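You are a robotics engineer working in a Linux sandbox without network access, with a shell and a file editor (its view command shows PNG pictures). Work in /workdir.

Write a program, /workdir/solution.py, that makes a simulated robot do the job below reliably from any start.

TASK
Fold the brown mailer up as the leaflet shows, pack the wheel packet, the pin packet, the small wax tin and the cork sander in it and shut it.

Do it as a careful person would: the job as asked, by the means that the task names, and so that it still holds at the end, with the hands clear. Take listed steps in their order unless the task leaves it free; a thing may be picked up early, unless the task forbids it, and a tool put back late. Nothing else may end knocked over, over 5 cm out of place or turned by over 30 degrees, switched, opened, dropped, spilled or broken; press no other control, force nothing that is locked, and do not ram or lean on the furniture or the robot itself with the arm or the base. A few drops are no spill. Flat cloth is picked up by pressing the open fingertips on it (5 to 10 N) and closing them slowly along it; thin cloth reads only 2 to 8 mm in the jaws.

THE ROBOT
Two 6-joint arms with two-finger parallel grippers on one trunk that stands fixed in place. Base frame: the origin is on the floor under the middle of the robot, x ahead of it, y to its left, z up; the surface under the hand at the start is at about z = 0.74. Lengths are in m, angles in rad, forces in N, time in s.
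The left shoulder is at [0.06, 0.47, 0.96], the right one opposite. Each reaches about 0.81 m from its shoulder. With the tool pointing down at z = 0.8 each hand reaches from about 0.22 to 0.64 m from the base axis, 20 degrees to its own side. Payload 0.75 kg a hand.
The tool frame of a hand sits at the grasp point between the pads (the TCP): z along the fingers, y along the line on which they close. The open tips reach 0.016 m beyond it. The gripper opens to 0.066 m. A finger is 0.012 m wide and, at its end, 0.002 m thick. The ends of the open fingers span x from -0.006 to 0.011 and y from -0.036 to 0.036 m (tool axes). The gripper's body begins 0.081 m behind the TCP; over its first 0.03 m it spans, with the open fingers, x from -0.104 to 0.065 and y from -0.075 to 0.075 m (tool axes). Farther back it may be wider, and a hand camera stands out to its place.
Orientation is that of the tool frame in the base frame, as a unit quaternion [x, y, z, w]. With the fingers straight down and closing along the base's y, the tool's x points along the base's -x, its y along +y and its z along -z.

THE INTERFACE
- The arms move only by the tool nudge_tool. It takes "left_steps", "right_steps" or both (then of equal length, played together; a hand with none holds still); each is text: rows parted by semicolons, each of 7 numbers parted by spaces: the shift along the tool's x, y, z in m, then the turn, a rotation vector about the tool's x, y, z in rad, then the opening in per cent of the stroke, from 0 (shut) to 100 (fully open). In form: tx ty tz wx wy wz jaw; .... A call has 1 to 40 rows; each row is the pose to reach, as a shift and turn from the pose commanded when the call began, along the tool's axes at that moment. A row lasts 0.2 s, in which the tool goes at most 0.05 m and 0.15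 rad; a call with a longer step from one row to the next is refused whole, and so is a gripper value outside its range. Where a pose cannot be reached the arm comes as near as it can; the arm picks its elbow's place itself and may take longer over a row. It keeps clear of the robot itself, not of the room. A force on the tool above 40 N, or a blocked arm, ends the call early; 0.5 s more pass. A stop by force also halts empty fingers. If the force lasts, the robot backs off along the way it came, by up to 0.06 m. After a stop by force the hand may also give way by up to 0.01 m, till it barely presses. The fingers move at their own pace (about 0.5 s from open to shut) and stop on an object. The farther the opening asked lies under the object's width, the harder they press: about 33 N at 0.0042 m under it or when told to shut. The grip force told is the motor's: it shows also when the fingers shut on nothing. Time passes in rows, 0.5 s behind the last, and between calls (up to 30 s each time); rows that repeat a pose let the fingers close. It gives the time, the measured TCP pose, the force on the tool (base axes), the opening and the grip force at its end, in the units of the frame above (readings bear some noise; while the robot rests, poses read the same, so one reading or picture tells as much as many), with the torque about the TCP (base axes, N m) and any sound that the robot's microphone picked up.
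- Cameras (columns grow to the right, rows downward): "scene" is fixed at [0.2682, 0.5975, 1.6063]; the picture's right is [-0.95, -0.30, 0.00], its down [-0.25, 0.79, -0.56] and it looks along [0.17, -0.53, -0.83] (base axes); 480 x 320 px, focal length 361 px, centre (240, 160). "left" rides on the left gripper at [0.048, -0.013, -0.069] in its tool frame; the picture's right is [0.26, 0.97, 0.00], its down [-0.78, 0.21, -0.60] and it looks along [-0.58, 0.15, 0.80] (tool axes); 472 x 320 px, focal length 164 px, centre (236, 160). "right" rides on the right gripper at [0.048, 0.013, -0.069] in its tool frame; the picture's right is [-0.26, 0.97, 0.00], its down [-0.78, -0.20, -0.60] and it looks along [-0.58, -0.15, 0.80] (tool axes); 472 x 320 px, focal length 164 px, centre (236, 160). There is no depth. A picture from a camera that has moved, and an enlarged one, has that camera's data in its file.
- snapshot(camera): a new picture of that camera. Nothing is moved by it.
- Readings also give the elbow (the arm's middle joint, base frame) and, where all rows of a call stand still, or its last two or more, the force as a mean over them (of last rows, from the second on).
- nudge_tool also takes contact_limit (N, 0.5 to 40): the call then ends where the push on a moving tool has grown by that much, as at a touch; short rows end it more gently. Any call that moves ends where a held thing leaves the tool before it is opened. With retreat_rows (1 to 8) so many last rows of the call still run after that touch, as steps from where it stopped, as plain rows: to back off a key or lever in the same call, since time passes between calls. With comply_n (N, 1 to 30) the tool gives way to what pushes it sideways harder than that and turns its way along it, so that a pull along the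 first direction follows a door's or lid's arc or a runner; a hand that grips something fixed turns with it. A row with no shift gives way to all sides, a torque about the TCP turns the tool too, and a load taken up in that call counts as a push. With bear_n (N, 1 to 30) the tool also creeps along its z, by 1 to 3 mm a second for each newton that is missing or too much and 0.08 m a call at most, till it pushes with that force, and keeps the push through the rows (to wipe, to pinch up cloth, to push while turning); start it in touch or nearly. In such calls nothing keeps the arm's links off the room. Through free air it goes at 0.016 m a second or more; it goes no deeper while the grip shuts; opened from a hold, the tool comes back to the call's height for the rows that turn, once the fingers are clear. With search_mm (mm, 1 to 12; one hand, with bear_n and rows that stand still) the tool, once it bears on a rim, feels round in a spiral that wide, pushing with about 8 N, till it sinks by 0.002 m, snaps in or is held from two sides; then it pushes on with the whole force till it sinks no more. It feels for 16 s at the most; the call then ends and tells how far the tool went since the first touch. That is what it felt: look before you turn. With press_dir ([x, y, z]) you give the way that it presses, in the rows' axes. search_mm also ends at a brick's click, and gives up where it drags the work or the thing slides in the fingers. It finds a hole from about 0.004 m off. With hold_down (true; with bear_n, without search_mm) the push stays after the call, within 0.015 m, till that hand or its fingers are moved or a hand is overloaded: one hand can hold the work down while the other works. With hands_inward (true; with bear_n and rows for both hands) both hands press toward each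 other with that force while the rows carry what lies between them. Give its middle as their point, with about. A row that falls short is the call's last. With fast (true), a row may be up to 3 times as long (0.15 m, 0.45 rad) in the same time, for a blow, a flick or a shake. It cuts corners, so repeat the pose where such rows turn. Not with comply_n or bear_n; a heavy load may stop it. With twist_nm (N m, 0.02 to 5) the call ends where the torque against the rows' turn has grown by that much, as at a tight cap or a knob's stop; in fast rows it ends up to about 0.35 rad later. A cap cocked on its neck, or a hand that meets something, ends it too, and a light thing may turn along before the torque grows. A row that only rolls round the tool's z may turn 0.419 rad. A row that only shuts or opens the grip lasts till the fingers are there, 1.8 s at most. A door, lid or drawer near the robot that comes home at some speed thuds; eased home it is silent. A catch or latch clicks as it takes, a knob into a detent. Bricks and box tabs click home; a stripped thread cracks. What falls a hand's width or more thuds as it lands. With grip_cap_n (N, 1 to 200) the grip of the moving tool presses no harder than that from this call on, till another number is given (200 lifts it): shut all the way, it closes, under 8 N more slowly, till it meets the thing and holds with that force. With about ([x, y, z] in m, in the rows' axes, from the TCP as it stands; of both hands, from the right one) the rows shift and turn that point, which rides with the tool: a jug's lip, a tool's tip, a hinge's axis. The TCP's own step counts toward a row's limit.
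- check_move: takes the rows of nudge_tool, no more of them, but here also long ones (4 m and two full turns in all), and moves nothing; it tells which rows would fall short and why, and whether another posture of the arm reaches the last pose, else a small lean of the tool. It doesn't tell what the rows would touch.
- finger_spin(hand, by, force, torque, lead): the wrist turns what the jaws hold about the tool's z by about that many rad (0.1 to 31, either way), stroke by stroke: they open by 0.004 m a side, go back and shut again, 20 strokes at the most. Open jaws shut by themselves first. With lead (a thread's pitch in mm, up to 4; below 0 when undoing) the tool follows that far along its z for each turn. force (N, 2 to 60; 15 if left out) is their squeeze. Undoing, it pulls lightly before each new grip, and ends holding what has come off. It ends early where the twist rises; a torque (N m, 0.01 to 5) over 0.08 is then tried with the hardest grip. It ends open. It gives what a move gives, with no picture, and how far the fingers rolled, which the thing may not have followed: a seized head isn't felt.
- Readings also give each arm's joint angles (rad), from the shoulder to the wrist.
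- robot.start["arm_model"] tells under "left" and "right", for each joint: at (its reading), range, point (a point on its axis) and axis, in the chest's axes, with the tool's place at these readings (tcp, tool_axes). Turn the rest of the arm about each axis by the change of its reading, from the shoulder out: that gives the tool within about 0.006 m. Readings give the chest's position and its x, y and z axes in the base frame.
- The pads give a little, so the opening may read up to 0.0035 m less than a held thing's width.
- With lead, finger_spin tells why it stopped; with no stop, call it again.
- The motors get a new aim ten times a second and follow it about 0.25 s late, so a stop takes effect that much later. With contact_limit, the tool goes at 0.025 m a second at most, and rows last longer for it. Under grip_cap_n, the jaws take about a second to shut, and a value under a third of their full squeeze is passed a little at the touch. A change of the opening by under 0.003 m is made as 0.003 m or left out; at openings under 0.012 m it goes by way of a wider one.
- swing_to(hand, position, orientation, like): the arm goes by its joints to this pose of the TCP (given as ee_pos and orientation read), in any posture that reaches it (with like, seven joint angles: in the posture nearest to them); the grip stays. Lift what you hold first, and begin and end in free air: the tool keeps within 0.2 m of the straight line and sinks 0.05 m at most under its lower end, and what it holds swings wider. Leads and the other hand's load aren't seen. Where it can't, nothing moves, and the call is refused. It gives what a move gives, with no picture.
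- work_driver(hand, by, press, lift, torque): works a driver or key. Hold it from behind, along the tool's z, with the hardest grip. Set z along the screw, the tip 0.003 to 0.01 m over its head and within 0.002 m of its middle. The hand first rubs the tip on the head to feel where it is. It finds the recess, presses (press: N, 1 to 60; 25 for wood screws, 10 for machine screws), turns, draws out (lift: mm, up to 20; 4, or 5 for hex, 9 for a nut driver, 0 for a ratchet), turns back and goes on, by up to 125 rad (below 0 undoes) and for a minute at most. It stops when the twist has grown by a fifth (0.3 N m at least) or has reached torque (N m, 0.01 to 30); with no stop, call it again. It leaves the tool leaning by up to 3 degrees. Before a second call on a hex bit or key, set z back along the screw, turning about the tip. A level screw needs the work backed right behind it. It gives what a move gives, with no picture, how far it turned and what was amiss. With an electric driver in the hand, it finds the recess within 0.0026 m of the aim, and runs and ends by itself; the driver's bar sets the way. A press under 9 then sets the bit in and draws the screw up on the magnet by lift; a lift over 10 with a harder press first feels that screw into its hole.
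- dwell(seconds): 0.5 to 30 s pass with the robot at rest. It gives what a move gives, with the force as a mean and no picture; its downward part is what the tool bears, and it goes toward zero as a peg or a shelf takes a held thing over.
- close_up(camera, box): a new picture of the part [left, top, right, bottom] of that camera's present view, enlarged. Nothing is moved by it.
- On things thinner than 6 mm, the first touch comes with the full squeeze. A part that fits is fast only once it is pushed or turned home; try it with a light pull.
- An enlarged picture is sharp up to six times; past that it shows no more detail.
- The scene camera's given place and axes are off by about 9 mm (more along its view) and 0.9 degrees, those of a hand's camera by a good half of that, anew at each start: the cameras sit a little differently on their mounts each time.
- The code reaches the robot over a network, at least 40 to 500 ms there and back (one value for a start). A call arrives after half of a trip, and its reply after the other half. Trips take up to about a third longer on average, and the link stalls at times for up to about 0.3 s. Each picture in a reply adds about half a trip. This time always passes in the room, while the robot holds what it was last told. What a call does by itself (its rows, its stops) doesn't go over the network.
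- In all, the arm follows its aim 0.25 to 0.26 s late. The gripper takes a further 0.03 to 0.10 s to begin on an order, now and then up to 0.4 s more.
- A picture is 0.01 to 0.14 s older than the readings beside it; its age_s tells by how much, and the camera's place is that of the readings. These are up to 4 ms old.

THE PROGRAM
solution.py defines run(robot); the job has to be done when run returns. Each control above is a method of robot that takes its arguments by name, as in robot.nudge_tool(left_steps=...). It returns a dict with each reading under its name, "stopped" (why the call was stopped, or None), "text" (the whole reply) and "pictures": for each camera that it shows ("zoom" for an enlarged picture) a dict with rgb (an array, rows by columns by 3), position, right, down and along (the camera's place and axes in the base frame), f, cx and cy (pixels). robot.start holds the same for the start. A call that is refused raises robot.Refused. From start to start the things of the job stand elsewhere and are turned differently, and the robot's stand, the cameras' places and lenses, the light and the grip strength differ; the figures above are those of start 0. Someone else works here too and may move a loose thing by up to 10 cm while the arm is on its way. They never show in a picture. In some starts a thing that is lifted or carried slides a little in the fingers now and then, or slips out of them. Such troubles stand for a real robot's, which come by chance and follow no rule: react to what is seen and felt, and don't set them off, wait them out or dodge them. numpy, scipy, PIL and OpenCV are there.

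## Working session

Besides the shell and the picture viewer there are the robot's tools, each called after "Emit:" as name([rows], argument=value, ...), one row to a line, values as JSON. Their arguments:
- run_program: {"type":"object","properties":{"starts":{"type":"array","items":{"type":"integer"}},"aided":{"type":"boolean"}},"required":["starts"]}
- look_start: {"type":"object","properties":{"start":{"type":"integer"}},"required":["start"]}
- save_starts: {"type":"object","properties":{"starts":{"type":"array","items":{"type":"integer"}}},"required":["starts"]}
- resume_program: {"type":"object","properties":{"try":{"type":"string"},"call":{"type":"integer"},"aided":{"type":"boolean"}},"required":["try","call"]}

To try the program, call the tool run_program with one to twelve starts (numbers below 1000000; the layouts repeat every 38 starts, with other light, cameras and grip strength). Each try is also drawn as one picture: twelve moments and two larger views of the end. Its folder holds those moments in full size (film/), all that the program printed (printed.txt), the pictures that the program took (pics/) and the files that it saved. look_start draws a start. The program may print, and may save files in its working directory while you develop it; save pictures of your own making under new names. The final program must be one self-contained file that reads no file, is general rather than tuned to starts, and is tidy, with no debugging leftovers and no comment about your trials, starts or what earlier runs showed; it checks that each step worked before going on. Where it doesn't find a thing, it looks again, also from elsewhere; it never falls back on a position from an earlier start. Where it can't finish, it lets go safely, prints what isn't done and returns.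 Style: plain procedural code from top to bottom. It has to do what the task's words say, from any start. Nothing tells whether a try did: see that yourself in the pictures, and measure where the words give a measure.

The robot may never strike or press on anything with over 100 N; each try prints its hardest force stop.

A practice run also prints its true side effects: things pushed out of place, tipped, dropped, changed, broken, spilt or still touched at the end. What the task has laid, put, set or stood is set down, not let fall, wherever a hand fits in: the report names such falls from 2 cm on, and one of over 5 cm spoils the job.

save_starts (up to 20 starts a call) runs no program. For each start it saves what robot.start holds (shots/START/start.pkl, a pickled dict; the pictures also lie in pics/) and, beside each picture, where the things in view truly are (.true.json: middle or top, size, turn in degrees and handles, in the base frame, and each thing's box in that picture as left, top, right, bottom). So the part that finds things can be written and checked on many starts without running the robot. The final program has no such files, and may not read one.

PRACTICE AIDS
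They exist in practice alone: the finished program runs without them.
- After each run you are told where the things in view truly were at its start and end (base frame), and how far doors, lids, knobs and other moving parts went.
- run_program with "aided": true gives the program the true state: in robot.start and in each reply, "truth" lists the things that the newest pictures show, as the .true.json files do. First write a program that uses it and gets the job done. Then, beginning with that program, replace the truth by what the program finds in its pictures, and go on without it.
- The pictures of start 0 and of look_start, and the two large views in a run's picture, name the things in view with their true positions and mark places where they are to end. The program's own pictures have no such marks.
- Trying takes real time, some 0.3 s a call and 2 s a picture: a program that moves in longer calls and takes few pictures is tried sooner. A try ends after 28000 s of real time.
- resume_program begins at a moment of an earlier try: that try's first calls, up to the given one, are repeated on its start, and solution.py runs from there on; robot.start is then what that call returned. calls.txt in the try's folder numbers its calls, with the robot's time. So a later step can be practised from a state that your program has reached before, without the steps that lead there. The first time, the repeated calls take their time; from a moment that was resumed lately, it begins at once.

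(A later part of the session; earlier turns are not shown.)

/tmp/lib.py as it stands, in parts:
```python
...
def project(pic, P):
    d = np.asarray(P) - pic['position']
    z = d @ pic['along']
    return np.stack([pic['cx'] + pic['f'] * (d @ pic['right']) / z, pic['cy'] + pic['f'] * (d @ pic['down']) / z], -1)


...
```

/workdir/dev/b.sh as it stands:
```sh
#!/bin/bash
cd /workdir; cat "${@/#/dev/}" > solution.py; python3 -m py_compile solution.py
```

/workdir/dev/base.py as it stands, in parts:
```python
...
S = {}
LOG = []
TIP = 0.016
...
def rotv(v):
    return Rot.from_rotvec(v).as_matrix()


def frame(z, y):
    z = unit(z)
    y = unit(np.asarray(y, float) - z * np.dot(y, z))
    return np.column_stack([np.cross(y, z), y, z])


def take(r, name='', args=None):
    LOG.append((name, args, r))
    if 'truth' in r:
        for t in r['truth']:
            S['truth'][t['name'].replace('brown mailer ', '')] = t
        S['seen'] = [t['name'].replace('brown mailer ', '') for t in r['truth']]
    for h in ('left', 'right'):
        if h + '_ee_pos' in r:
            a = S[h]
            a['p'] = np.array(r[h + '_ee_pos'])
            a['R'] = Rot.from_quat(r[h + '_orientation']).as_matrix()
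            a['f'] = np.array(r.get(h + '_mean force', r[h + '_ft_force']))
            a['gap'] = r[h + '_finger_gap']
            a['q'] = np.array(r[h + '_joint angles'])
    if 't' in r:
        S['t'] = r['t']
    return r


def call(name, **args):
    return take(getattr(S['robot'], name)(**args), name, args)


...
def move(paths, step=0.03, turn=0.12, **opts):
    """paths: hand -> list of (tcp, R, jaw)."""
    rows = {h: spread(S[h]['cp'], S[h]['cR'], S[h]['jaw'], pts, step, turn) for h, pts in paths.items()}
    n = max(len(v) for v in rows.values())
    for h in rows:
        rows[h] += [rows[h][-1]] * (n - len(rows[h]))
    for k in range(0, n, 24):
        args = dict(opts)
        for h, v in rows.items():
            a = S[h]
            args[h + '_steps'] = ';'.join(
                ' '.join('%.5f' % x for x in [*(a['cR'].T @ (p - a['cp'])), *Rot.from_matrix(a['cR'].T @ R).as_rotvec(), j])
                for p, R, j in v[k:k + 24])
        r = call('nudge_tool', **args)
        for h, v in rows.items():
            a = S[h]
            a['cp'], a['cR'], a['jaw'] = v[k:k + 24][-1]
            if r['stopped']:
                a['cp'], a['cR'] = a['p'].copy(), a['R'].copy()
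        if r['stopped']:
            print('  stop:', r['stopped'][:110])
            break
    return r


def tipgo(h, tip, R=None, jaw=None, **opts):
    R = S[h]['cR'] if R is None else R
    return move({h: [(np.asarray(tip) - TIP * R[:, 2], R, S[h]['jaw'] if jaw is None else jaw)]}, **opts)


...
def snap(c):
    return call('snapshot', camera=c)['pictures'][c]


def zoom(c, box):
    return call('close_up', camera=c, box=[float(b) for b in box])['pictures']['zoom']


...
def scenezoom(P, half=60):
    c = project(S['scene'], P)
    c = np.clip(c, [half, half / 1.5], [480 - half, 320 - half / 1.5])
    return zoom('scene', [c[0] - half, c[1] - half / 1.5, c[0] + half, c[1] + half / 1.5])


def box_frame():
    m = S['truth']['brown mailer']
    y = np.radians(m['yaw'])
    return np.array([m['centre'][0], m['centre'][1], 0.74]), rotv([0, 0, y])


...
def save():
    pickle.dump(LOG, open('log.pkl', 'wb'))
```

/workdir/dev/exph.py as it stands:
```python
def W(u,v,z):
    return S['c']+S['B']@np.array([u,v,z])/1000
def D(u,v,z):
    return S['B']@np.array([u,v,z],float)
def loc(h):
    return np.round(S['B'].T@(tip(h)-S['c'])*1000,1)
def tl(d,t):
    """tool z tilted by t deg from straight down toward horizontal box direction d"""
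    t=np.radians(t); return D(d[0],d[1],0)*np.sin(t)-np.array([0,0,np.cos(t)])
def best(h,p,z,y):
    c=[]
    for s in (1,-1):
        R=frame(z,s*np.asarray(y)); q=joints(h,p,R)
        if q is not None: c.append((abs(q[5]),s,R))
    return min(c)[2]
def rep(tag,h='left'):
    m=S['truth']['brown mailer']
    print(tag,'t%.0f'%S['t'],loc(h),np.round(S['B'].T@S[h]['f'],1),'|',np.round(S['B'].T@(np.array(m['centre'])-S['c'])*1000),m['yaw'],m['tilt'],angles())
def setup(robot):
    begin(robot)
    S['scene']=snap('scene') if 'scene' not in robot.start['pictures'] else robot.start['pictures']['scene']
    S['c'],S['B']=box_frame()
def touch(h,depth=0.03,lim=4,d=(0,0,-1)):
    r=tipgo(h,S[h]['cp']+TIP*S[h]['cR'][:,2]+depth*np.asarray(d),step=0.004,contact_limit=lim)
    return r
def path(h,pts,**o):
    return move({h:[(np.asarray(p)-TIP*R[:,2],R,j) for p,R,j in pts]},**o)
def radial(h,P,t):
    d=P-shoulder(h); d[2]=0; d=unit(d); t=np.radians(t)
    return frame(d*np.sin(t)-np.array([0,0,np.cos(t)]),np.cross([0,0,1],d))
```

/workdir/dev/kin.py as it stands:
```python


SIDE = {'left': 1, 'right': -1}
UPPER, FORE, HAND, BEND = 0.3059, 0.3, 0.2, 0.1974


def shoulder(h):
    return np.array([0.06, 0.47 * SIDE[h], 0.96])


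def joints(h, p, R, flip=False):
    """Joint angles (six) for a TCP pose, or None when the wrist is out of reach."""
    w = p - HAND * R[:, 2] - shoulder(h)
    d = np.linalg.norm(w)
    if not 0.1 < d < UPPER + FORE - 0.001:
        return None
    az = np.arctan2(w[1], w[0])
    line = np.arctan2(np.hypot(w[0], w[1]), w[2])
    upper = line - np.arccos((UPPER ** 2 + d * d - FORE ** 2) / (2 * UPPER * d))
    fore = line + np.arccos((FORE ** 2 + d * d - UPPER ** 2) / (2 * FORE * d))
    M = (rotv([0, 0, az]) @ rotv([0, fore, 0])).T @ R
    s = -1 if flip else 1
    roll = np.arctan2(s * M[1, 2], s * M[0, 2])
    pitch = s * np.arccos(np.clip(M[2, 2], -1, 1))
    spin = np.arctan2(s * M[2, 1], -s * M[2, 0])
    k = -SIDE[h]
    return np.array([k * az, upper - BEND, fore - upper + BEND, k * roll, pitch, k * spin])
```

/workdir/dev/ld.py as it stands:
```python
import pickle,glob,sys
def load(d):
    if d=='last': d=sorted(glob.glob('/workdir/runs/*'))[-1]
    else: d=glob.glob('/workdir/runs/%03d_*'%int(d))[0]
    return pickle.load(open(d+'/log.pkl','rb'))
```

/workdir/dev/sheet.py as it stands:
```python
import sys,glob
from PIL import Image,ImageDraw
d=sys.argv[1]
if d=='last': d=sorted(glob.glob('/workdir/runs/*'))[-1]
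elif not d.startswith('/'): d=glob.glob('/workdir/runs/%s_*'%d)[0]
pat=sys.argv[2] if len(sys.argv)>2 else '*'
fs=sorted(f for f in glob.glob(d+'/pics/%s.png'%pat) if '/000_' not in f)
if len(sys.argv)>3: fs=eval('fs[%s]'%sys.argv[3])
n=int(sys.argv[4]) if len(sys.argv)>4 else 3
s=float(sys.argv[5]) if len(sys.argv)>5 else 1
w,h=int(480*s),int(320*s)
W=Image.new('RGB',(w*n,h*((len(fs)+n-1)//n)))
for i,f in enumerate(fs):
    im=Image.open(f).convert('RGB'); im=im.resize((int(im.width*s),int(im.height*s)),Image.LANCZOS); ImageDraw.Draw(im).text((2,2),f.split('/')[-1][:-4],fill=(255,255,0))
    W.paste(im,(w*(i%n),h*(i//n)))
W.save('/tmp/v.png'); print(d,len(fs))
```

```bash
cd /workdir; cat >> dev/exph.py <<'E'
OUT=open('out.txt','w')
def print(*a):
    OUT.write(' '.join(str(x) for x in a)+'\n'); OUT.flush()
def extra(r):
    return [l for l in r['text'].split('\n') if not l.startswith(('left_','right_','t:','chest','taken')) and 'joints allow' not in l]
def bear(h,n,d=(0,0,-1),rows=3,**o):
    a=S[h]
    r=call('nudge_tool',**{h+'_steps':';'.join(['0 0 0 0 0 0 %f'%a['jaw']]*rows)},bear_n=n,press_dir=list(a['cR'].T@np.array(d,float)),**o)
    print('  bear',extra(r),r.get(h+'_still pressing with'))
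    return r
def ctip(h): return S[h]['cp']+TIP*S[h]['cR'][:,2]
E
cat > dev/exp.py <<'E'
def run(robot):
    setup(robot)
    try:
        P=W(60,0,3); R=radial('right',P,30)
        tipgo('left',W(-230,0,150),best('left',W(-230,0,150),tl((1,0),0),D(1,0,0)),0)
        tipgo('right',P+[0,0,.15],R,0); tipgo('right',P+[0,0,.025],R,0)
        touch('right',0.05); rep('hold','right')
        bear('right',12,rows=6,hold_down=True); rep('hold','right')
        R=best('left',W(-230,0,0),tl((1,0),35),D(1,0,0))
        tipgo('left',W(-230,0,25),R,0); touch('left',0.04); rep('touch')
        z0=loc('left')[2]
        tipgo('left',W(-230,0,z0-8),step=.004); rep('down')
        tipgo('left',W(-205,0,z0-8),step=.004); rep('push'); snap('left')
        tipgo('left',W(-200,0,z0+15),step=.003); rep('lift'); snap('left'); scenezoom(W(-100,0,30))
        tipgo('left',W(-140,0,z0+12),step=.01); rep('under'); scenezoom(W(-100,0,30))
        for a in (45,70,90,110,130):
            r=45; t=np.radians(a)
            tipgo('left',W(-93.3-r*np.cos(t)-3*np.sin(t),0,z0+r*np.sin(t)-3*np.cos(t)),best('left',W(-100,0,0),tl((1,0),max(45,a-20) if a<70 else 55),D(1,0,0)) ,step=.006); rep('arc%d'%a)
            scenezoom(W(-100,0,30))
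            tipgo('left',W(-150,0,25),step=.01); rep(' back'); call('dwell',seconds=3); rep(' back')
        scenezoom(W(-100,0,30))
    finally:
        save()
E
dev/b.sh base.py kin.py exph.py exp.py
```

```text
(no output)
```

Emit:
run_program(starts=[36], aided=true)

```text
start 36: the program ran to its end; ended at 68 s after 36 calls; force stops 1, the hardest at 48 N; side effects: post box is still touched; picture: runs/007_start36/film.png
truly, at the start (base frame, m): brown mailer middle [0.33, 0.13, 0.741], turned -84.0 degrees; wheel packet middle [0.423, -0.206, 0.765], turned -6.0 degrees; brown mailer inside top [0.334, 0.13, 0.743], turned -84.0 degrees; pin packet middle [0.421, -0.278, 0.765], turned 7.0 degrees; small wax tin middle [0.329, -0.206, 0.765], turned -90.0 degrees; cork sander middle [0.329, -0.278, 0.765], turned -12.0 degrees; goods board middle [0.375, -0.24, 0.748], turned -90.0 degrees; brown mailer right outer wall middle [0.343, 0.008, 0.741], turned to -0.0 degrees (shut 90.0, open 0.0); brown mailer right back ear middle [0.426, 0.024, 0.741], turned to 0.0 degrees (shut 90.0, open 0.0); brown mailer back wall middle [0.416, 0.139, 0.741], turned to -0.0 degrees (shut 90.0, open 0.0); brown mailer right wall top middle [0.346, -0.024, 0.741], turned to 0.0 degrees (shut 90.0, open 0.0); brown mailer right front ear middle [0.258, 0.007, 0.741], turned to -0.0 degrees (shut 90.0, open 0.0); brown mailer front wall middle [0.246, 0.121, 0.741], turned to 0.0 degrees (shut 90.0, open 0.0); brown mailer right inner wall middle [0.35, -0.056, 0.741], turned to 0.0 degrees (shut 90.0, open 0.0); brown mailer right lid wing middle [0.51, 0.045, 0.741], turned to 0.0 degrees (shut 90.0, open 0.0); brown mailer lid middle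 [0.499, 0.147, 0.741], turned to -0.0 degrees (shut 90.0, open 0.0)
truly, at the end (base frame, m): brown mailer middle [0.334, 0.135, 0.741], turned -84.0 degrees; wheel packet middle [0.423, -0.206, 0.765], turned -6.0 degrees; brown mailer inside top [0.338, 0.135, 0.743], turned -84.0 degrees; pin packet middle [0.421, -0.278, 0.765], turned 7.0 degrees; small wax tin middle [0.329, -0.206, 0.765], turned -90.0 degrees; cork sander middle [0.329, -0.278, 0.765], turned -12.0 degrees; brown mailer left wall top middle [0.318, 0.289, 0.742], turned to -0.1 degrees (shut 90.0, open 0.0); brown mailer left outer wall middle [0.321, 0.257, 0.742], turned to 0.0 degrees (shut 90.0, open 0.0); brown mailer right outer wall middle [0.347, 0.013, 0.741], turned to 0.0 degrees (shut 90.0, open 0.0); brown mailer left inner wall middle [0.314, 0.321, 0.742], turned to 0.1 degrees (shut 90.0, open 0.0); brown mailer left front ear middle [0.238, 0.24, 0.742], turned to -0.0 degrees (shut 90.0, open 0.0); brown mailer right wall top middle [0.35, -0.019, 0.741], turned to -0.0 degrees (shut 90.0, open 0.0); brown mailer right back ear middle [0.43, 0.03, 0.742], turned to 0.0 degrees (shut 90.0, open 0.0); brown mailer right front ear middle [0.262, 0.012, 0.742], turned to 0.0 degrees (shut 90.0, open 0.0); brown mailer back wall middle [0.419, 0.144, 0.741], turned to -0.0 degrees (shut 90.0, open 0.0); brown mailer front wall middle [0.249, 0.126, 0.742], turned to 0.1 degrees (shut 90.0, open 0.0)
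truly, parts that move: brown mailer right outer wall turns from 90 (shut) to 0 (open) degrees: -0 at the start, -0 to -0 on the way, 0 at the end; brown mailer right back ear turns from 90 (shut) to 0 (open) degrees: 0 at the start, 0 to 0 on the way, 0 at the end; brown mailer back wall turns from 90 (shut) to 0 (open) degrees: -0 at the start, -0 to -0 on the way, -0 at the end; brown mailer right wall top turns from 90 (shut) to 0 (open) degrees: 0 at the start, 0 to 0 on the way, -0 at the end; brown mailer right front ear turns from 90 (shut) to 0 (open) degrees: -0 at the start, -0 to -0 on the way, 0 at the end; brown mailer front wall turns from 90 (shut) to 0 (open) degrees: 0 at the start, 0 to 0.1 on the way, 0.1 at the end; brown mailer right inner wall turns from 90 (shut) to 0 (open) degrees: 0 at the start, 0 to 0 on the way, -0 at the end; brown mailer right lid wing turns from 90 (shut) to 0 (open) degrees: 0 at the start, 0 to 0 on the way, 0 at the end
```

```bash
cd /workdir; cat $(ls -d runs/* | tail -1)/out.txt | cut -c1-190; python3 dev/sheet.py last '*' 0:12 4 .75
```

```text
  stop: stopped in row 7 (right hand): the force on the tool changed by as much as was asked; the commanded pose now l
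hold t10 [63.2  2.1  8.9] [-1.5  0.9 -0.8] | [0. 0. 1.] -84.0 0 bw=-0 fw=0 liw=0 lwt=0 rbe=0 rfe=-0 riw=0 rlw=0 row=-0 rwt=0
  bear [] 12
hold t12 [57.4  5.7  6.4] [ 2.5 -1.9  5.3] | [-3.  2.  1.] -84.0 0 bw=0 fw=0 liw=0 lwt=0 rbe=0 rfe=0 riw=-0 rlw=0 row=0 rwt=-0
  stop: stopped in row 8 (left hand): the force on the tool changed by as much as was asked; the commanded pose now li
touch t16 [-226.5   -1.8    4.4] [0.4 0.8 3.7] | [-5.  4.  1.] -84.0 0 bw=0 fw=0 liw=0 low=-0 lwt=-0 rbe=0 rfe=0 riw=-0 row=0 rwt=-0
down t18 [-226.6   -1.4    3.7] [-2.  -8.6 22.7] | [-5.  4.  1.] -84.0 0 bw=0 fw=0 liw=0 low=-0 lwt=-0 rbe=0 rfe=0 riw=-0 row=0 rwt=-0
  stop: stopped in row 4 (left hand): the force on the tool passed its limit at 48 N (the readings are from after the 
push t19 [-224.8    0.3    5.7] [0.9 0.6 0.1] | [-5.  5.  1.] -84.0 0 bw=0 fw=0 liw=0 low=0 lwt=-0 rbe=0 rfe=0 riw=-0 row=0 rwt=-0
lift t22 [-201.8   -5.7   13.1] [-0.4  1.1 -4.1] | [-5.  5.  1.] -84.0 0 bw=0 fw=0 lfe=-0 liw=0 low=0 lwt=-0 rbe=0 rfe=0 row=0 rwt=-0
under t25 [-143.2   -4.2   14.6] [-2.4 -3.2  3.3] | [-5.  5.  1.] -84.0 0 bw=-0 fw=0 lfe=-0 liw=0 low=0 lwt=-0 rbe=0 rfe=0 row=0 rwt=-0
arc45 t26 [-128.9    1.8   34.2] [0.8 1.1 2.2] | [-5.  5.  1.] -84.0 0 bw=-0 fw=0 lfe=-0 liw=0 low=0 lwt=-0 rbe=0 rfe=0 row=0 rwt=-0
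 back t28 [-149.7    2.9   25.4] [0.7 1.4 1.7] | [-5.  5.  1.] -84.0 0 bw=-0 fw=0 lfe=-0 liw=0 low=0 lwt=-0 rbe=0 rfe=0 row=0 rwt=-0
 back t32 [-150.3    1.6   24.9] [1.3 1.4 1.3] | [-5.  5.  1.] -84.0 0 bw=-0 fw=0 lfe=-0 liw=0 low=0 lwt=-0 rbe=0 rfe=0 row=0 rwt=-0
arc70 t34 [-115.1   -2.1   44.6] [-0.9 -2.9  3.5] | [-5.  5.  1.] -84.0 0 bw=-0 fw=0 lfe=-0 liw=0 low=0 lwt=-0 rbe=0 rfe=0 row=0 rwt=-0
 back t36 [-149.7    2.4   25.3] [0.  2.3 1.3] | [-5.  5.  1.] -84.0 0 bw=-0 fw=0 lfe=-0 liw=0 low=0 lwt=-0 rbe=0 rfe=0 row=0 rwt=-0
 back t39 [-150.     1.4   24.9] [1.1 1.7 1.5] | [-5.  5.  1.] -84.0 0 bw=-0 fw=0 lfe=-0 liw=0 low=0 lwt=-0 rbe=0 rfe=0 row=0 rwt=-0
arc90 t42 [-102.    -7.8   40.1] [-1.9 -0.5 -2.9] | [-5.  5.  1.] -84.0 0 bw=-0 fw=0 lfe=-0 liw=0 low=0 lwt=-0 rbe=0 rfe=0 row=0 rwt=-0
 back t44 [-150.6    3.4   24.8] [-0.1  1.8  0.8] | [-5.  5.  1.] -84.0 0 bw=-0 fw=0 lfe=-0 liw=0 low=0 lwt=-0 rbe=0 rfe=0 row=0 rwt=-0
 back t48 [-151.1    2.1   24.2] [0.9 1.4 1.7] | [-5.  5.  1.] -84.0 0 bw=-0 fw=0 lfe=-0 liw=0 low=0 lwt=-0 rbe=0 rfe=0 row=0 rwt=-0
arc110 t51 [-86.7  -7.   37. ] [-0.8 -1.  -3.4] | [-5.  5.  1.] -84.0 0 bw=-0 fw=0 lfe=-0 liw=0 low=0 lwt=-0 rbe=0 rfe=0 row=0 rwt=-0
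 back t54 [-150.     2.6   24.3] [0.8 2.2 1.3] | [-5.  5.  1.] -84.0 0 bw=-0 fw=0 lfe=-0 liw=0 low=0 lwt=-0 rbe=0 rfe=0 row=0 rwt=-0
 back t58 [-150.8    1.3   24. ] [1.1 1.8 1.4] | [-5.  5.  1.] -84.0 0 bw=-0 fw=0 lfe=-0 liw=0 low=0 lwt=-0 rbe=0 rfe=0 row=0 rwt=-0
arc130 t61 [-72.8  -7.   30.6] [-1.8 -0.8 -2.3] | [-5.  5.  1.] -84.0 0 bw=-0 fw=0 lfe=-0 low=0 lwt=-0 rbe=0 rfe=0 riw=-0 row=0 rwt=-0
 back t64 [-151.1    4.3   24.9] [1.  2.4 2. ] | [-5.  5.  1.] -84.0 0 bw=-0 fw=0 lfe=-0 liw=0 low=0 lwt=-0 rbe=0 rfe=0 row=0 rwt=-0
 back t68 [-151.4    3.    24.7] [1.2 1.7 1.4] | [-5.  5.  1.] -84.0 0 bw=-0 fw=0 lfe=-0 liw=0 low=0 lwt=-0 rbe=0 rfe=0 row=0 rwt=-0
/workdir/runs/007_start36 10
```

View /tmp/v.png

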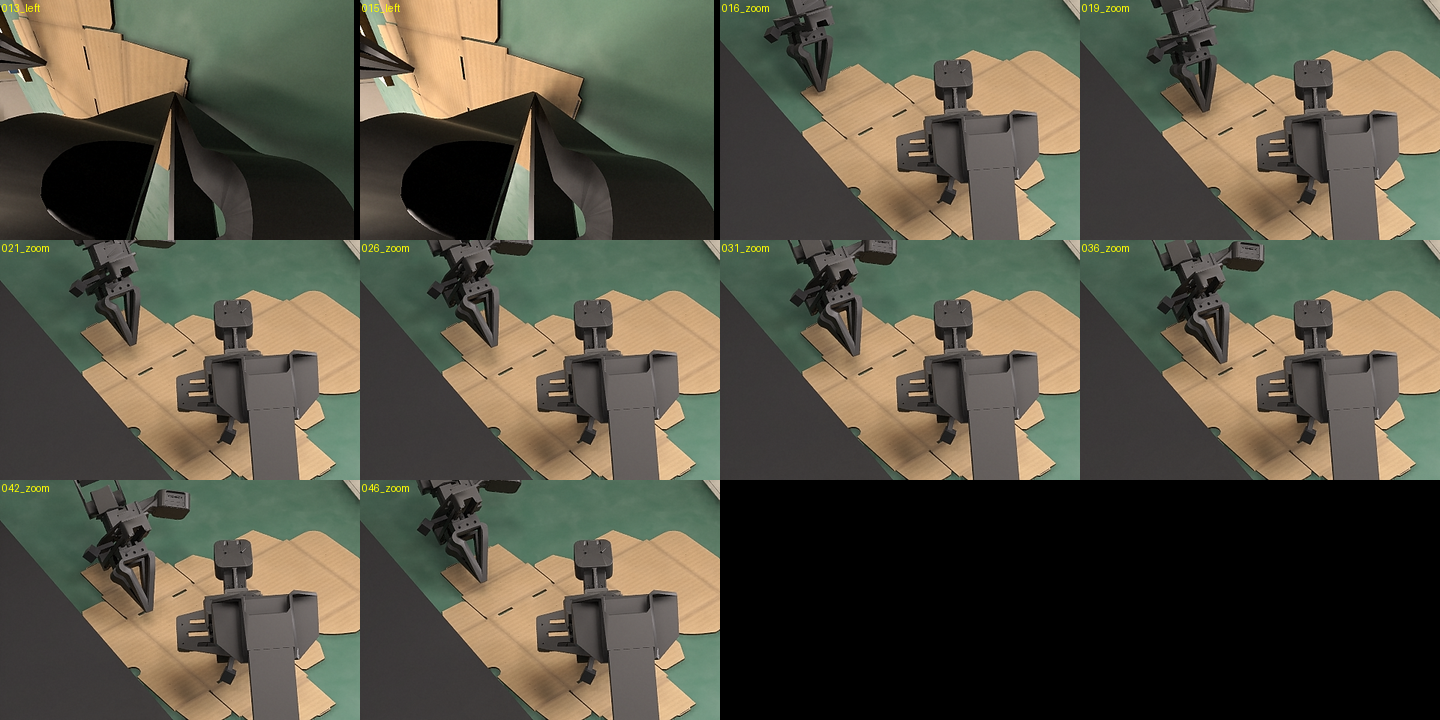

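```bash
cd /workdir; python3 - <<'E'
s=open('dev/base.py').read()
s=s.replace("    LOG.append((name, args, r))\n","    LOG.append((name, args, r))\n    r['cmd'] = {}\n")
s=s.replace("""        if r['stopped']:
            print('  stop:'""","""        r['cmd'] = {h: (S[h]['cp'].copy(), S[h]['cR'].copy()) for h in SIDE}
        if 'out of reach' in r['text']:
            print('  SHORT', extra(r))
        if r['stopped']:
            print('  stop:'""").replace("r['stopped'][:110]","r['stopped'][:60]")
open('dev/base.py','w').write(s)
E
cat > dev/exp.py <<'E'
def run(robot):
    setup(robot)
    try:
        P=W(60,0,3); R=radial('right',P,30)
        tipgo('left',W(-230,0,150),best('left',W(-230,0,150),tl((1,0),0),D(1,0,0)),0)
        tipgo('right',P+[0,0,.15],R,0); tipgo('right',P+[0,0,.025],R,0)
        touch('right',0.05); rep('hold','right')
        bear('right',12,rows=10,hold_down=True); rep('hold','right')
        S['c'],S['B']=box_frame()
        R=best('left',W(-230,0,0),tl((1,0),35),D(1,0,0))
        tipgo('left',W(-230,0,25),R,0); touch('left',0.04); rep('touch')
        z0=loc('left')[2]
        tipgo('left',W(-216,0,z0-2),step=.002); rep('push')
        tipgo('left',W(-210,0,z0-1.5),step=.002); rep('push'); snap('left')
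        tipgo('left',W(-208,0,z0+3),step=.002); rep('lift')
        tipgo('left',W(-204,0,z0+15),step=.003); rep('lift'); snap('left'); scenezoom(W(-100,0,30))
        if S['truth']['left outer wall']['now']+S['truth']['left inner wall']['now']<1: return
        tipgo('left',W(-140,0,z0+12),step=.01); rep('under'); scenezoom(W(-100,0,30))
        for a in (45,70,90,110,130):
            r=45; t=np.radians(a)
            tipgo('left',W(-93.3-r*np.cos(t)-3*np.sin(t),0,z0+r*np.sin(t)-3*np.cos(t)),best('left',W(-100,0,0),tl((1,0),max(45,a-20) if a<70 else 55),D(1,0,0)) ,step=.006); rep('arc%d'%a)
            scenezoom(W(-100,0,30))
            tipgo('left',W(-150,0,25),step=.01); rep(' back'); call('dwell',seconds=3); rep(' back')
        scenezoom(W(-100,0,30))
    finally:
        save()
E
dev/b.sh base.py kin.py exph.py exp.py; echo 'cd /workdir; cat $(ls -d runs/* | tail -1)/out.txt | cut -c1-${1:-170}' > dev/o.sh; chmod +x dev/o.sh
```

```text
(no output)
```

Emit:
run_program(starts=[36], aided=true)

```text
start 36: the program ran to its end; ended at 25 s after 14 calls; force stops 0; side effects: post box is still touched; picture: runs/008_start36/film.png
truly, at the start (base frame, m): brown mailer middle [0.33, 0.13, 0.741], turned -84.0 degrees; wheel packet middle [0.423, -0.206, 0.765], turned -6.0 degrees; brown mailer inside top [0.334, 0.13, 0.743], turned -84.0 degrees; pin packet middle [0.421, -0.278, 0.765], turned 7.0 degrees; small wax tin middle [0.329, -0.206, 0.765], turned -90.0 degrees; cork sander middle [0.329, -0.278, 0.765], turned -12.0 degrees; goods board middle [0.375, -0.24, 0.748], turned -90.0 degrees; brown mailer right outer wall middle [0.343, 0.008, 0.741], turned to -0.0 degrees (shut 90.0, open 0.0); brown mailer right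 back ear middle [0.426, 0.024, 0.741], turned to 0.0 degrees (shut 90.0, open 0.0); brown mailer back wall middle [0.416, 0.139, 0.741], turned to -0.0 degrees (shut 90.0, open 0.0); brown mailer right wall top middle [0.346, -0.024, 0.741], turned to 0.0 degrees (shut 90.0, open 0.0); brown mailer right front ear middle [0.258, 0.007, 0.741], turned to -0.0 degrees (shut 90.0, open 0.0); brown mailer front wall middle [0.246, 0.121, 0.741], turned to 0.0 degrees (shut 90.0, open 0.0); brown mailer right inner wall middle [0.35, -0.056, 0.741], turned to 0.0 degrees (shut 90.0, open 0.0); brown mailer right lid wing middle [0.51, 0.045, 0.741], turned to 0.0 degrees (shut 90.0, open 0.0); brown mailer lid middle [0.499, 0.147, 0.741], turned to -0.0 degrees (shut 90.0, open 0.0)
truly, at the end (base frame, m): brown mailer middle [0.336, 0.135, 0.741], turned -84.0 degrees; wheel packet middle [0.423, -0.206, 0.765], turned -6.0 degrees; brown mailer inside top [0.34, 0.135, 0.743], turned -84.0 degrees; pin packet middle [0.421, -0.278, 0.765], turned 7.0 degrees; small wax tin middle [0.329, -0.206, 0.765], turned -90.0 degrees; cork sander middle [0.329, -0.278, 0.765], turned -12.0 degrees; brown mailer left inner wall middle [0.315, 0.32, 0.742], turned to 0.1 degrees (shut 90.0, open 0.0); brown mailer right outer wall middle [0.349, 0.013, 0.742], turned to 0.0 degrees (shut 90.0, open 0.0); brown mailer left wall top middle [0.319, 0.288, 0.742], turned to -0.0 degrees (shut 90.0, open 0.0); brown mailer right wall top middle [0.353, -0.019, 0.742], turned to -0.0 degrees (shut 90.0, open 0.0); brown mailer left outer wall middle [0.322, 0.256, 0.742], turned to 0.0 degrees (shut 90.0, open 0.0); brown mailer right front ear middle [0.265, 0.011, 0.742], turned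 to 0.0 degrees (shut 90.0, open 0.0); brown mailer right back ear middle [0.432, 0.03, 0.742], turned to 0.0 degrees (shut 90.0, open 0.0); brown mailer front wall middle [0.251, 0.125, 0.742], turned to 0.1 degrees (shut 90.0, open 0.0); brown mailer left front ear middle [0.24, 0.239, 0.742], turned to -0.0 degrees (shut 90.0, open 0.0); brown mailer back wall middle [0.421, 0.144, 0.741], turned to 0.0 degrees (shut 90.0, open 0.0)
truly, parts that move: brown mailer right outer wall turns from 90 (shut) to 0 (open) degrees: -0 at the start, -0 to -0 on the way, 0 at the end; brown mailer right back ear turns from 90 (shut) to 0 (open) degrees: 0 at the start, 0 to 0 on the way, 0 at the end; brown mailer back wall turns from 90 (shut) to 0 (open) degrees: -0 at the start, -0 to -0 on the way, 0 at the end; brown mailer right wall top turns from 90 (shut) to 0 (open) degrees: 0 at the start, 0 to 0 on the way, -0 at the end; brown mailer right front ear turns from 90 (shut) to 0 (open) degrees: -0 at the start, -0 to -0 on the way, 0 at the end; brown mailer front wall turns from 90 (shut) to 0 (open) degrees: 0 at the start, 0 to 0.1 on the way, 0.1 at the end; brown mailer right inner wall turns from 90 (shut) to 0 (open) degrees: 0 at the start, 0 to 0 on the way, -0 at the end; brown mailer right lid wing turns from 90 (shut) to 0 (open) degrees: 0 at the start, 0 to 0 on the way, 0 at the end
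```

```bash
cd /workdir; dev/o.sh | sed -E 's/ r[a-z]+=-?0//g'; python3 dev/sheet.py last '*' 0:12 4 .75
```

```text
  stop: stopped in row 7 (right hand): the force on the tool changed
hold t10 [63.3  2.2  8.7] [-1.   0.5 -1.5] | [0. 0. 1.] -84.0 0 bw=-0 fw=0 liw=0 lwt=0
  bear [] 12
hold t13 [57.   5.2  6.3] [ 5.5 -4.2  8.5] | [-5.  4.  1.] -84.0 0 bw=0 fw=0 liw=-0 lwt=-0
  stop: stopped in row 8 (left hand): the force on the tool changed 
touch t17 [-226.    -0.8    4.3] [0.6 0.9 4. ] | [-1.  1.  1.] -84.0 0 bw=0 fw=0 liw=-0 low=0 lwt=-0
push t19 [-221.4    0.3    4.7] [-10.6  -2.8  14.7] | [1. 3. 1.] -84.0 0 bw=0 fw=0 liw=0 low=-0 lwt=-0
push t21 [-211.3   -0.1    5. ] [-4.4  0.3  5. ] | [1. 3. 1.] -84.0 0 bw=0 fw=0 lfe=-0 liw=0 low=-0 lwt=-0
lift t22 [-209.    -1.8    4.9] [-1.3  1.   0.2] | [1. 3. 1.] -84.0 0 bw=0 fw=0 lfe=-0 liw=0 low=-0 lwt=-0
lift t24 [-204.3   -2.4   14.5] [ 0.9  1.7 -4.5] | [1. 3. 1.] -84.0 0 bw=0 fw=0 lfe=-0 liw=0 low=0 lwt=-0
/workdir/runs/008_start36 3
```

View /tmp/v.png

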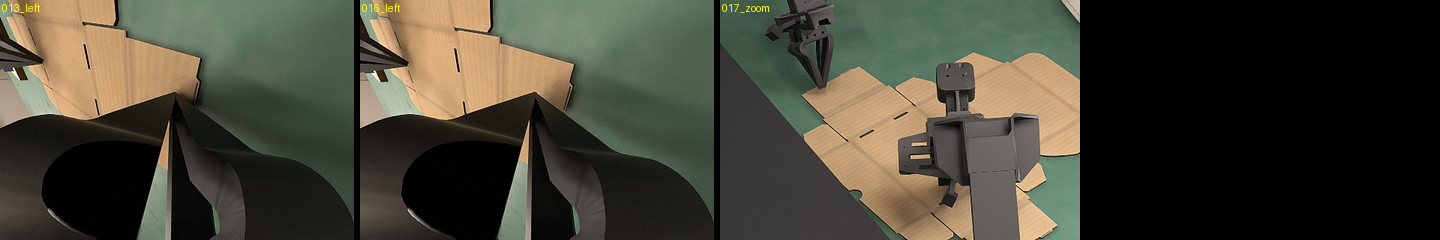

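```bash
cd /workdir; cat >> dev/kin.py <<'E'


def pose_of(h, q):
    k = -SIDE[h]
    A = rotv([0, 0, k * q[0]])
    F = A @ rotv([0, q[1] + q[2], 0])
    R = F @ rotv([0, 0, k * q[3]]) @ rotv([0, q[4], 0]) @ rotv([0, 0, k * q[5]])
    return shoulder(h) + UPPER * (A @ rotv([0, q[1] + BEND, 0]))[:, 2] + FORE * F[:, 2] + HAND * R[:, 2], R
E
cat >> dev/exph.py <<'E'
def jgo(h,P,R,jaw=None,**o):
    a=S[h]; q0=joints(h,a['cp'],a['cR']); q1=joints(h,np.asarray(P)-TIP*R[:,2],R)
    n=int(np.abs(q1-q0).max()/0.09)+1
    pts=[pose_of(h,q0+(q1-q0)*k/n)+(a['jaw'] if jaw is None else jaw,) for k in range(1,n+1)]
    return move({h:pts},step=.045,turn=.145,**o)
E
cat > dev/exp.py <<'E'
def run(robot):
    setup(robot)
    rng=np.random.default_rng(int(S['c'][0]*1000))
    try:
        jgo('right',[0.3,-0.35,1.0],frame([0,0,-1],[0,1,0]))
        jgo('left',[0.25,0.0,1.1],frame([0,0,-1],[1,0,0]))
        snap('scene')
        if abs(S['c'][0]-.326)<.002:
          for x in (178,256):
            for y in (135,186,237): zoom('scene',[x,y,x+80,y+53.3])
        for h in ['left','right']:
          if h=='right': jgo('left',[0.3,0.6,1.0],frame([0,0,-1],[0,1,0]))
          n=0
          while n<(24 if h=='left' else 10):
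            P=W(rng.uniform(-150,150),rng.uniform(-60,150),rng.uniform(40,150))
            if h=='right': P=W(rng.uniform(0,200),rng.uniform(-30,150),rng.uniform(50,150))
            a=rng.uniform(0,6.3); z=tl((np.cos(a),np.sin(a)),rng.uniform(0,45)); a=rng.uniform(0,6.3)
            R=frame(z,[np.cos(a),np.sin(a),0]); q=joints(h,P-TIP*z,R)
            if q is None or q[4]<.3 or q[4]>2 or abs(q[3])>1.5 or abs(q[5])>2.2 or (P-.15*z)[0]<.27 or (P-.15*z)[0]>.45: continue
            n+=1
            jgo(h,ctip(h)+[0,0,.06],S[h]['cR']); jgo(h,P+[0,0,.06],R); jgo(h,P+[0,0,0.03*(n%2)-0.015],R);jgo(h,P,R); snap(h)
          jgo(h,W(0,20,100),radial(h,W(0,20,100),0 if h=='left' else 25))
          for j in (100,66,33,0):
            tipgo(h,ctip(h),None,j); call('dwell',seconds=0.5); snap(h); zoom(h,[150,70,330,190])
          tipgo(h,ctip(h)+[0,0,.1],None,100)
    finally:
        save()
E
dev/b.sh base.py kin.py exph.py exp.py
```

```text
(no output)
```

Emit:
run_program(starts=[0,36,23], aided=true)

```text
start 0: the program crashed; ended at 2 s after 1 calls; force stops 0; side effects: none; picture: runs/009_start0/film.png
truly, at the start (base frame, m): brown mailer middle [0.326, 0.183, 0.741], turned -122.0 degrees; wheel packet middle [0.379, -0.19, 0.765], turned -167.0 degrees; brown mailer inside top [0.329, 0.181, 0.743], turned -122.0 degrees; pin packet middle [0.358, -0.121, 0.765], turned -154.0 degrees; small wax tin middle [0.468, -0.16, 0.765], turned 109.0 degrees; cork sander middle [0.445, -0.092, 0.765], turned -173.0 degrees; goods board middle [0.413, -0.142, 0.748], turned 109.0 degrees; brown mailer right outer wall middle [0.262, 0.079, 0.741], turned to -0.0 degrees (shut 90.0, open 0.0); brown mailer right wall top middle [0.245, 0.051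, 0.741], turned to 0.0 degrees (shut 90.0, open 0.0); brown mailer right inner wall middle [0.228, 0.024, 0.741], turned to 0.0 degrees (shut 90.0, open 0.0); brown mailer right back ear middle [0.338, 0.042, 0.741], turned to 0.0 degrees (shut 90.0, open 0.0); brown mailer right front ear middle [0.194, 0.129, 0.741], turned to -0.0 degrees (shut 90.0, open 0.0); brown mailer back wall middle [0.399, 0.139, 0.741], turned to -0.0 degrees (shut 90.0, open 0.0); brown mailer front wall middle [0.253, 0.228, 0.741], turned to 0.0 degrees (shut 90.0, open 0.0); brown mailer right lid wing middle [0.417, 0.006, 0.741], turned to 0.0 degrees (shut 90.0, open 0.0); brown mailer lid middle [0.47, 0.095, 0.741], turned to -0.0 degrees (shut 90.0, open 0.0)
truly, at the end (base frame, m): brown mailer middle [0.326, 0.183, 0.741], turned -122.0 degrees; wheel packet middle [0.379, -0.19, 0.765], turned -167.0 degrees; brown mailer inside top [0.329, 0.181, 0.743], turned -122.0 degrees; pin packet middle [0.358, -0.121, 0.765], turned -154.0 degrees; small wax tin middle [0.468, -0.16, 0.765], turned 109.0 degrees; cork sander middle [0.445, -0.092, 0.765], turned -173.0 degrees; brown mailer right outer wall middle [0.262, 0.079, 0.741], turned to -0.0 degrees (shut 90.0, open 0.0); brown mailer right wall top middle [0.245, 0.051, 0.741], turned to 0.0 degrees (shut 90.0, open 0.0); brown mailer right inner wall middle [0.228, 0.024, 0.741], turned to 0.0 degrees (shut 90.0, open 0.0); brown mailer right back ear middle [0.338, 0.042, 0.741], turned to 0.0 degrees (shut 90.0, open 0.0); brown mailer right front ear middle [0.194, 0.129, 0.741], turned to -0.0 degrees (shut 90.0, open 0.0); brown mailer back wall middle [0.399, 0.139, 0.741], turned to -0.0 degrees (shut 90.0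, open 0.0); brown mailer front wall middle [0.253, 0.228, 0.741], turned to 0.0 degrees (shut 90.0, open 0.0); goods board middle [0.413, -0.142, 0.748], turned 109.0 degrees; brown mailer right lid wing middle [0.417, 0.006, 0.741], turned to 0.0 degrees (shut 90.0, open 0.0); brown mailer lid middle [0.47, 0.095, 0.741], turned to -0.0 degrees (shut 90.0, open 0.0)
truly, parts that move: brown mailer right outer wall turns from 90 (shut) to 0 (open) degrees: -0 at the start, -0 to -0 on the way, -0 at the end; brown mailer right wall top turns from 90 (shut) to 0 (open) degrees: 0 at the start, 0 to 0 on the way, 0 at the end; brown mailer right inner wall turns from 90 (shut) to 0 (open) degrees: 0 at the start, 0 to 0 on the way, 0 at the end; brown mailer right back ear turns from 90 (shut) to 0 (open) degrees: 0 at the start, 0 to 0 on the way, 0 at the end; brown mailer right front ear turns from 90 (shut) to 0 (open) degrees: -0 at the start, -0 to -0 on the way, -0 at the end; brown mailer back wall turns from 90 (shut) to 0 (open) degrees: -0 at the start, -0 to -0 on the way, -0 at the end; brown mailer front wall turns from 90 (shut) to 0 (open) degrees: 0 at the start, 0 to 0 on the way, 0 at the end; brown mailer right lid wing turns from 90 (shut) to 0 (open) degrees: 0 at the start, 0 to 0 on the way, 0 at the end
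Traceback (most recent call last):
  File "solution.py", line 228, in run
    jgo('left',[0.25,0.0,1.1],frame([0,0,-1],[1,0,0]))
    ~~~^^^^^^^^^^^^^^^^^^^^^^^^^^^^^^^^^^^^^^^^^^^^^^^
  File "solution.py", line 220, in jgo
    n=int(np.abs(q1-q0).max()/0.09)+1
                 ~~^~~
TypeError: unsupported operand type(s) for -: 'NoneType' and 'float'

start 36: the program crashed; ended at 2 s after 1 calls; force stops 0; side effects: none; picture: runs/009_start36/film.png
truly, at the start (base frame, m): brown mailer middle [0.33, 0.13, 0.741], turned -84.0 degrees; wheel packet middle [0.423, -0.206, 0.765], turned -6.0 degrees; brown mailer inside top [0.334, 0.13, 0.743], turned -84.0 degrees; pin packet middle [0.421, -0.278, 0.765], turned 7.0 degrees; small wax tin middle [0.329, -0.206, 0.765], turned -90.0 degrees; cork sander middle [0.329, -0.278, 0.765], turned -12.0 degrees; goods board middle [0.375, -0.24, 0.748], turned -90.0 degrees; brown mailer right outer wall middle [0.343, 0.008, 0.741], turned to -0.0 degrees (shut 90.0, open 0.0); brown mailer right back ear middle [0.426, 0.024, 0.741], turned to 0.0 degrees (shut 90.0, open 0.0); brown mailer back wall middle [0.416, 0.139, 0.741], turned to -0.0 degrees (shut 90.0, open 0.0); brown mailer right wall top middle [0.346, -0.024, 0.741], turned to 0.0 degrees (shut 90.0, open 0.0); brown mailer right front ear middle [0.258, 0.007, 0.741], turned to -0.0 degrees (shut 90.0, open 0.0); brown mailer front wall middle [0.246, 0.121, 0.741], turned to 0.0 degrees (shut 90.0, open 0.0); brown mailer right inner wall middle [0.35, -0.056, 0.741], turned to 0.0 degrees (shut 90.0, open 0.0); brown mailer right lid wing middle [0.51, 0.045, 0.741], turned to 0.0 degrees (shut 90.0, open 0.0); brown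 mailer lid middle [0.499, 0.147, 0.741], turned to -0.0 degrees (shut 90.0, open 0.0)
truly, at the end (base frame, m): brown mailer middle [0.33, 0.13, 0.741], turned -84.0 degrees; wheel packet middle [0.423, -0.206, 0.765], turned -6.0 degrees; brown mailer inside top [0.334, 0.13, 0.743], turned -84.0 degrees; pin packet middle [0.421, -0.278, 0.765], turned 7.0 degrees; small wax tin middle [0.329, -0.206, 0.765], turned -90.0 degrees; cork sander middle [0.329, -0.278, 0.765], turned -12.0 degrees; brown mailer right outer wall middle [0.343, 0.008, 0.741], turned to -0.0 degrees (shut 90.0, open 0.0); brown mailer right back ear middle [0.426, 0.024, 0.741], turned to 0.0 degrees (shut 90.0, open 0.0); brown mailer back wall middle [0.416, 0.139, 0.741], turned to -0.0 degrees (shut 90.0, open 0.0); brown mailer right wall top middle [0.346, -0.024, 0.741], turned to 0.0 degrees (shut 90.0, open 0.0); brown mailer right front ear middle [0.258, 0.007, 0.741], turned to -0.0 degrees (shut 90.0, open 0.0); brown mailer front wall middle [0.246, 0.121, 0.741], turned to 0.0 degrees (shut 90.0, open 0.0); brown mailer right inner wall middle [0.35, -0.056, 0.741], turned to 0.0 degrees (shut 90.0, open 0.0); goods board middle [0.375, -0.24, 0.748], turned -90.0 degrees; brown mailer right lid wing middle [0.51, 0.045, 0.741], turned to 0.0 degrees (shut 90.0, open 0.0); brown mailer lid middle [0.499, 0.147, 0.741], turned to -0.0 degrees (shut 90.0, open 0.0)
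truly, parts that move: brown mailer right outer wall turns from 90 (shut) to 0 (open) degrees: -0 at the start, -0 to -0 on the way, -0 at the end; brown mailer right back ear turns from 90 (shut) to 0 (open) degrees: 0 at the start, 0 to 0 on the way, 0 at the end; brown mailer back wall turns from 90 (shut) to 0 (open) degrees: -0 at the start, -0 to -0 on the way, -0 at the end; brown mailer right wall top turns from 90 (shut) to 0 (open) degrees: 0 at the start, 0 to 0 on the way, 0 at the end; brown mailer right front ear turns from 90 (shut) to 0 (open) degrees: -0 at the start, -0 to -0 on the way, -0 at the end; brown mailer front wall turns from 90 (shut) to 0 (open) degrees: 0 at the start, 0 to 0 on the way, 0 at the end; brown mailer right inner wall turns from 90 (shut) to 0 (open) degrees: 0 at the start, 0 to 0 on the way, 0 at the end; brown mailer right lid wing turns from 90 (shut) to 0 (open) degrees: 0 at the start, 0 to 0 on the way, 0 at the end
Traceback (most recent call last):
  File "solution.py", line 228, in run
    jgo('left',[0.25,0.0,1.1],frame([0,0,-1],[1,0,0]))
    ~~~^^^^^^^^^^^^^^^^^^^^^^^^^^^^^^^^^^^^^^^^^^^^^^^
  File "solution.py", line 220, in jgo
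    n=int(np.abs(q1-q0).max()/0.09)+1
                 ~~^~~
TypeError: unsupported operand type(s) for -: 'NoneType' and 'float'

start 23: the program crashed; ended at 2 s after 1 calls; force stops 0; side effects: none; picture: runs/009_start23/film.png
truly, at the start (base frame, m): brown mailer middle [0.276, 0.128, 0.741], turned -97.0 degrees; wheel packet middle [0.372, -0.165, 0.765], turned -5.0 degrees; brown mailer inside top [0.28, 0.127, 0.743], turned -97.0 degrees; pin packet middle [0.371, -0.237, 0.765], turned 8.0 degrees; small wax tin middle [0.278, -0.167, 0.765], turned -89.0 degrees; cork sander middle [0.279, -0.239, 0.765], turned -11.0 degrees; brown mailer right back ear middle [0.345, 0.003, 0.741], turned to 0.0 degrees (shut 90.0, open 0.0); brown mailer back wall middle [0.361, 0.117, 0.741], turned to -0.0 degrees (shut 90.0, open 0.0); brown mailer right lid wing middle [0.432, 0.004, 0.741], turned to 0.0 degrees (shut 90.0, open 0.0); brown mailer right outer wall middle [0.26, 0.006, 0.741], turned to -0.0 degrees (shut 90.0, open 0.0); brown mailer lid middle [0.444, 0.106, 0.741], turned to -0.0 degrees (shut 90.0, open 0.0); brown mailer right wall top middle [0.256, -0.026, 0.741], turned to 0.0 degrees (shut 90.0, open 0.0); brown mailer right inner wall middle [0.252, -0.057, 0.741], turned to 0.0 degrees (shut 90.0, open 0.0); brown mailer tuck flap middle [0.523, 0.096, 0.741], turned to -0.0 degrees (shut 90.0, open 0.0); brown mailer right front ear middle [0.178, 0.025, 0.741], turned to -0.0 degrees (shut 90.0, open 0.0); brown mailer left back ear middle [0.374, 0.231, 0.741], turned to 0.0 degrees (shut 90.0, open 0.0)
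truly, at the end (base frame, m): brown mailer middle [0.276, 0.128, 0.741], turned -97.0 degrees; wheel packet middle [0.372, -0.165, 0.765], turned -5.0 degrees; brown mailer inside top [0.28, 0.127, 0.743], turned -97.0 degrees; pin packet middle [0.371, -0.237, 0.765], turned 8.0 degrees; small wax tin middle [0.278, -0.167, 0.765], turned -89.0 degrees; cork sander middle [0.279, -0.239, 0.765], turned -11.0 degrees; brown mailer right back ear middle [0.345, 0.003, 0.741], turned to 0.0 degrees (shut 90.0, open 0.0); brown mailer back wall middle [0.361, 0.117, 0.741], turned to -0.0 degrees (shut 90.0, open 0.0); brown mailer right lid wing middle [0.432, 0.004, 0.741], turned to 0.0 degrees (shut 90.0, open 0.0); brown mailer right outer wall middle [0.26, 0.006, 0.741], turned to -0.0 degrees (shut 90.0, open 0.0); brown mailer lid middle [0.444, 0.106, 0.741], turned to -0.0 degrees (shut 90.0, open 0.0); brown mailer right wall top middle [0.256, -0.026, 0.741], turned to 0.0 degrees (shut 90.0, open 0.0); goods board middle [0.325, -0.2, 0.748], turned -89.0 degrees; brown mailer right inner wall middle [0.252, -0.057, 0.741], turned to 0.0 degrees (shut 90.0, open 0.0); brown mailer tuck flap middle [0.523, 0.096, 0.741], turned to -0.0 degrees (shut 90.0, open 0.0); brown mailer right front ear middle [0.178, 0.025, 0.741], turned to -0.0 degrees (shut 90.0, open 0.0)
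truly, parts that move: brown mailer right back ear turns from 90 (shut) to 0 (open) degrees: 0 at the start, 0 to 0 on the way, 0 at the end; brown mailer back wall turns from 90 (shut) to 0 (open) degrees: -0 at the start, -0 to -0 on the way, -0 at the end; brown mailer right lid wing turns from 90 (shut) to 0 (open) degrees: 0 at the start, 0 to 0 on the way, 0 at the end; brown mailer right outer wall turns from 90 (shut) to 0 (open) degrees: -0 at the start, -0 to -0 on the way, -0 at the end; brown mailer lid turns from 90 (shut) to 0 (open) degrees: -0 at the start, -0 to -0 on the way, -0 at the end; brown mailer right wall top turns from 90 (shut) to 0 (open) degrees: 0 at the start, 0 to 0 on the way, 0 at the end; brown mailer right inner wall turns from 90 (shut) to 0 (open) degrees: 0 at the start, 0 to 0 on the way, 0 at the end; brown mailer tuck flap turns from 90 (shut) to 0 (open) degrees: -0 at the start, -0 to -0 on the way, -0 at the end
Traceback (most recent call last):
  File "solution.py", line 228, in run
    jgo('left',[0.25,0.0,1.1],frame([0,0,-1],[1,0,0]))
    ~~~^^^^^^^^^^^^^^^^^^^^^^^^^^^^^^^^^^^^^^^^^^^^^^^
  File "solution.py", line 220, in jgo
    n=int(np.abs(q1-q0).max()/0.09)+1
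                 ~~^~~
TypeError: unsupported operand type(s) for -: 'NoneType' and 'float'
```

```bash
cd /workdir; cat runs/009*/out.txt runs/01[01]*/out.txt | cut -c1-150; cat dev/base.py dev/kin.py > /tmp/lib.py; cd dev; python3 - <<'E'
import sys; sys.path.insert(0,'/tmp')
from ld import *
from lib import *
L=load(9)
Z=[r['pictures']['zoom'] for n,a,r in L if n=='close_up' and a['camera']=='scene']
c=np.array([.326,.183,.7428]);B=rotv([0,0,np.radians(-121.7)])
s=3
U,V=np.meshgrid(np.arange(-240,240,1/s),np.arange(295,-135,-1/s))
P=c+np.stack([U,V,0*U],-1)@B.T/1000
out=np.zeros(U.shape+(3,),np.uint8)
for p in Z:
    q=(project(p,P)-.5).astype(np.float32); im=cv2.remap(p['rgb'],q[...,0],q[...,1],cv2.INTER_CUBIC)
    m=(q[...,0]>1)&(q[...,0]<478)&(q[...,1]>1)&(q[...,1]<318); out[m]=im[m]
cv2.imwrite('/tmp/blank.png',out[...,::-1])
E
```

```text
cat: 'runs/01[01]*/out.txt': No such file or directory
```

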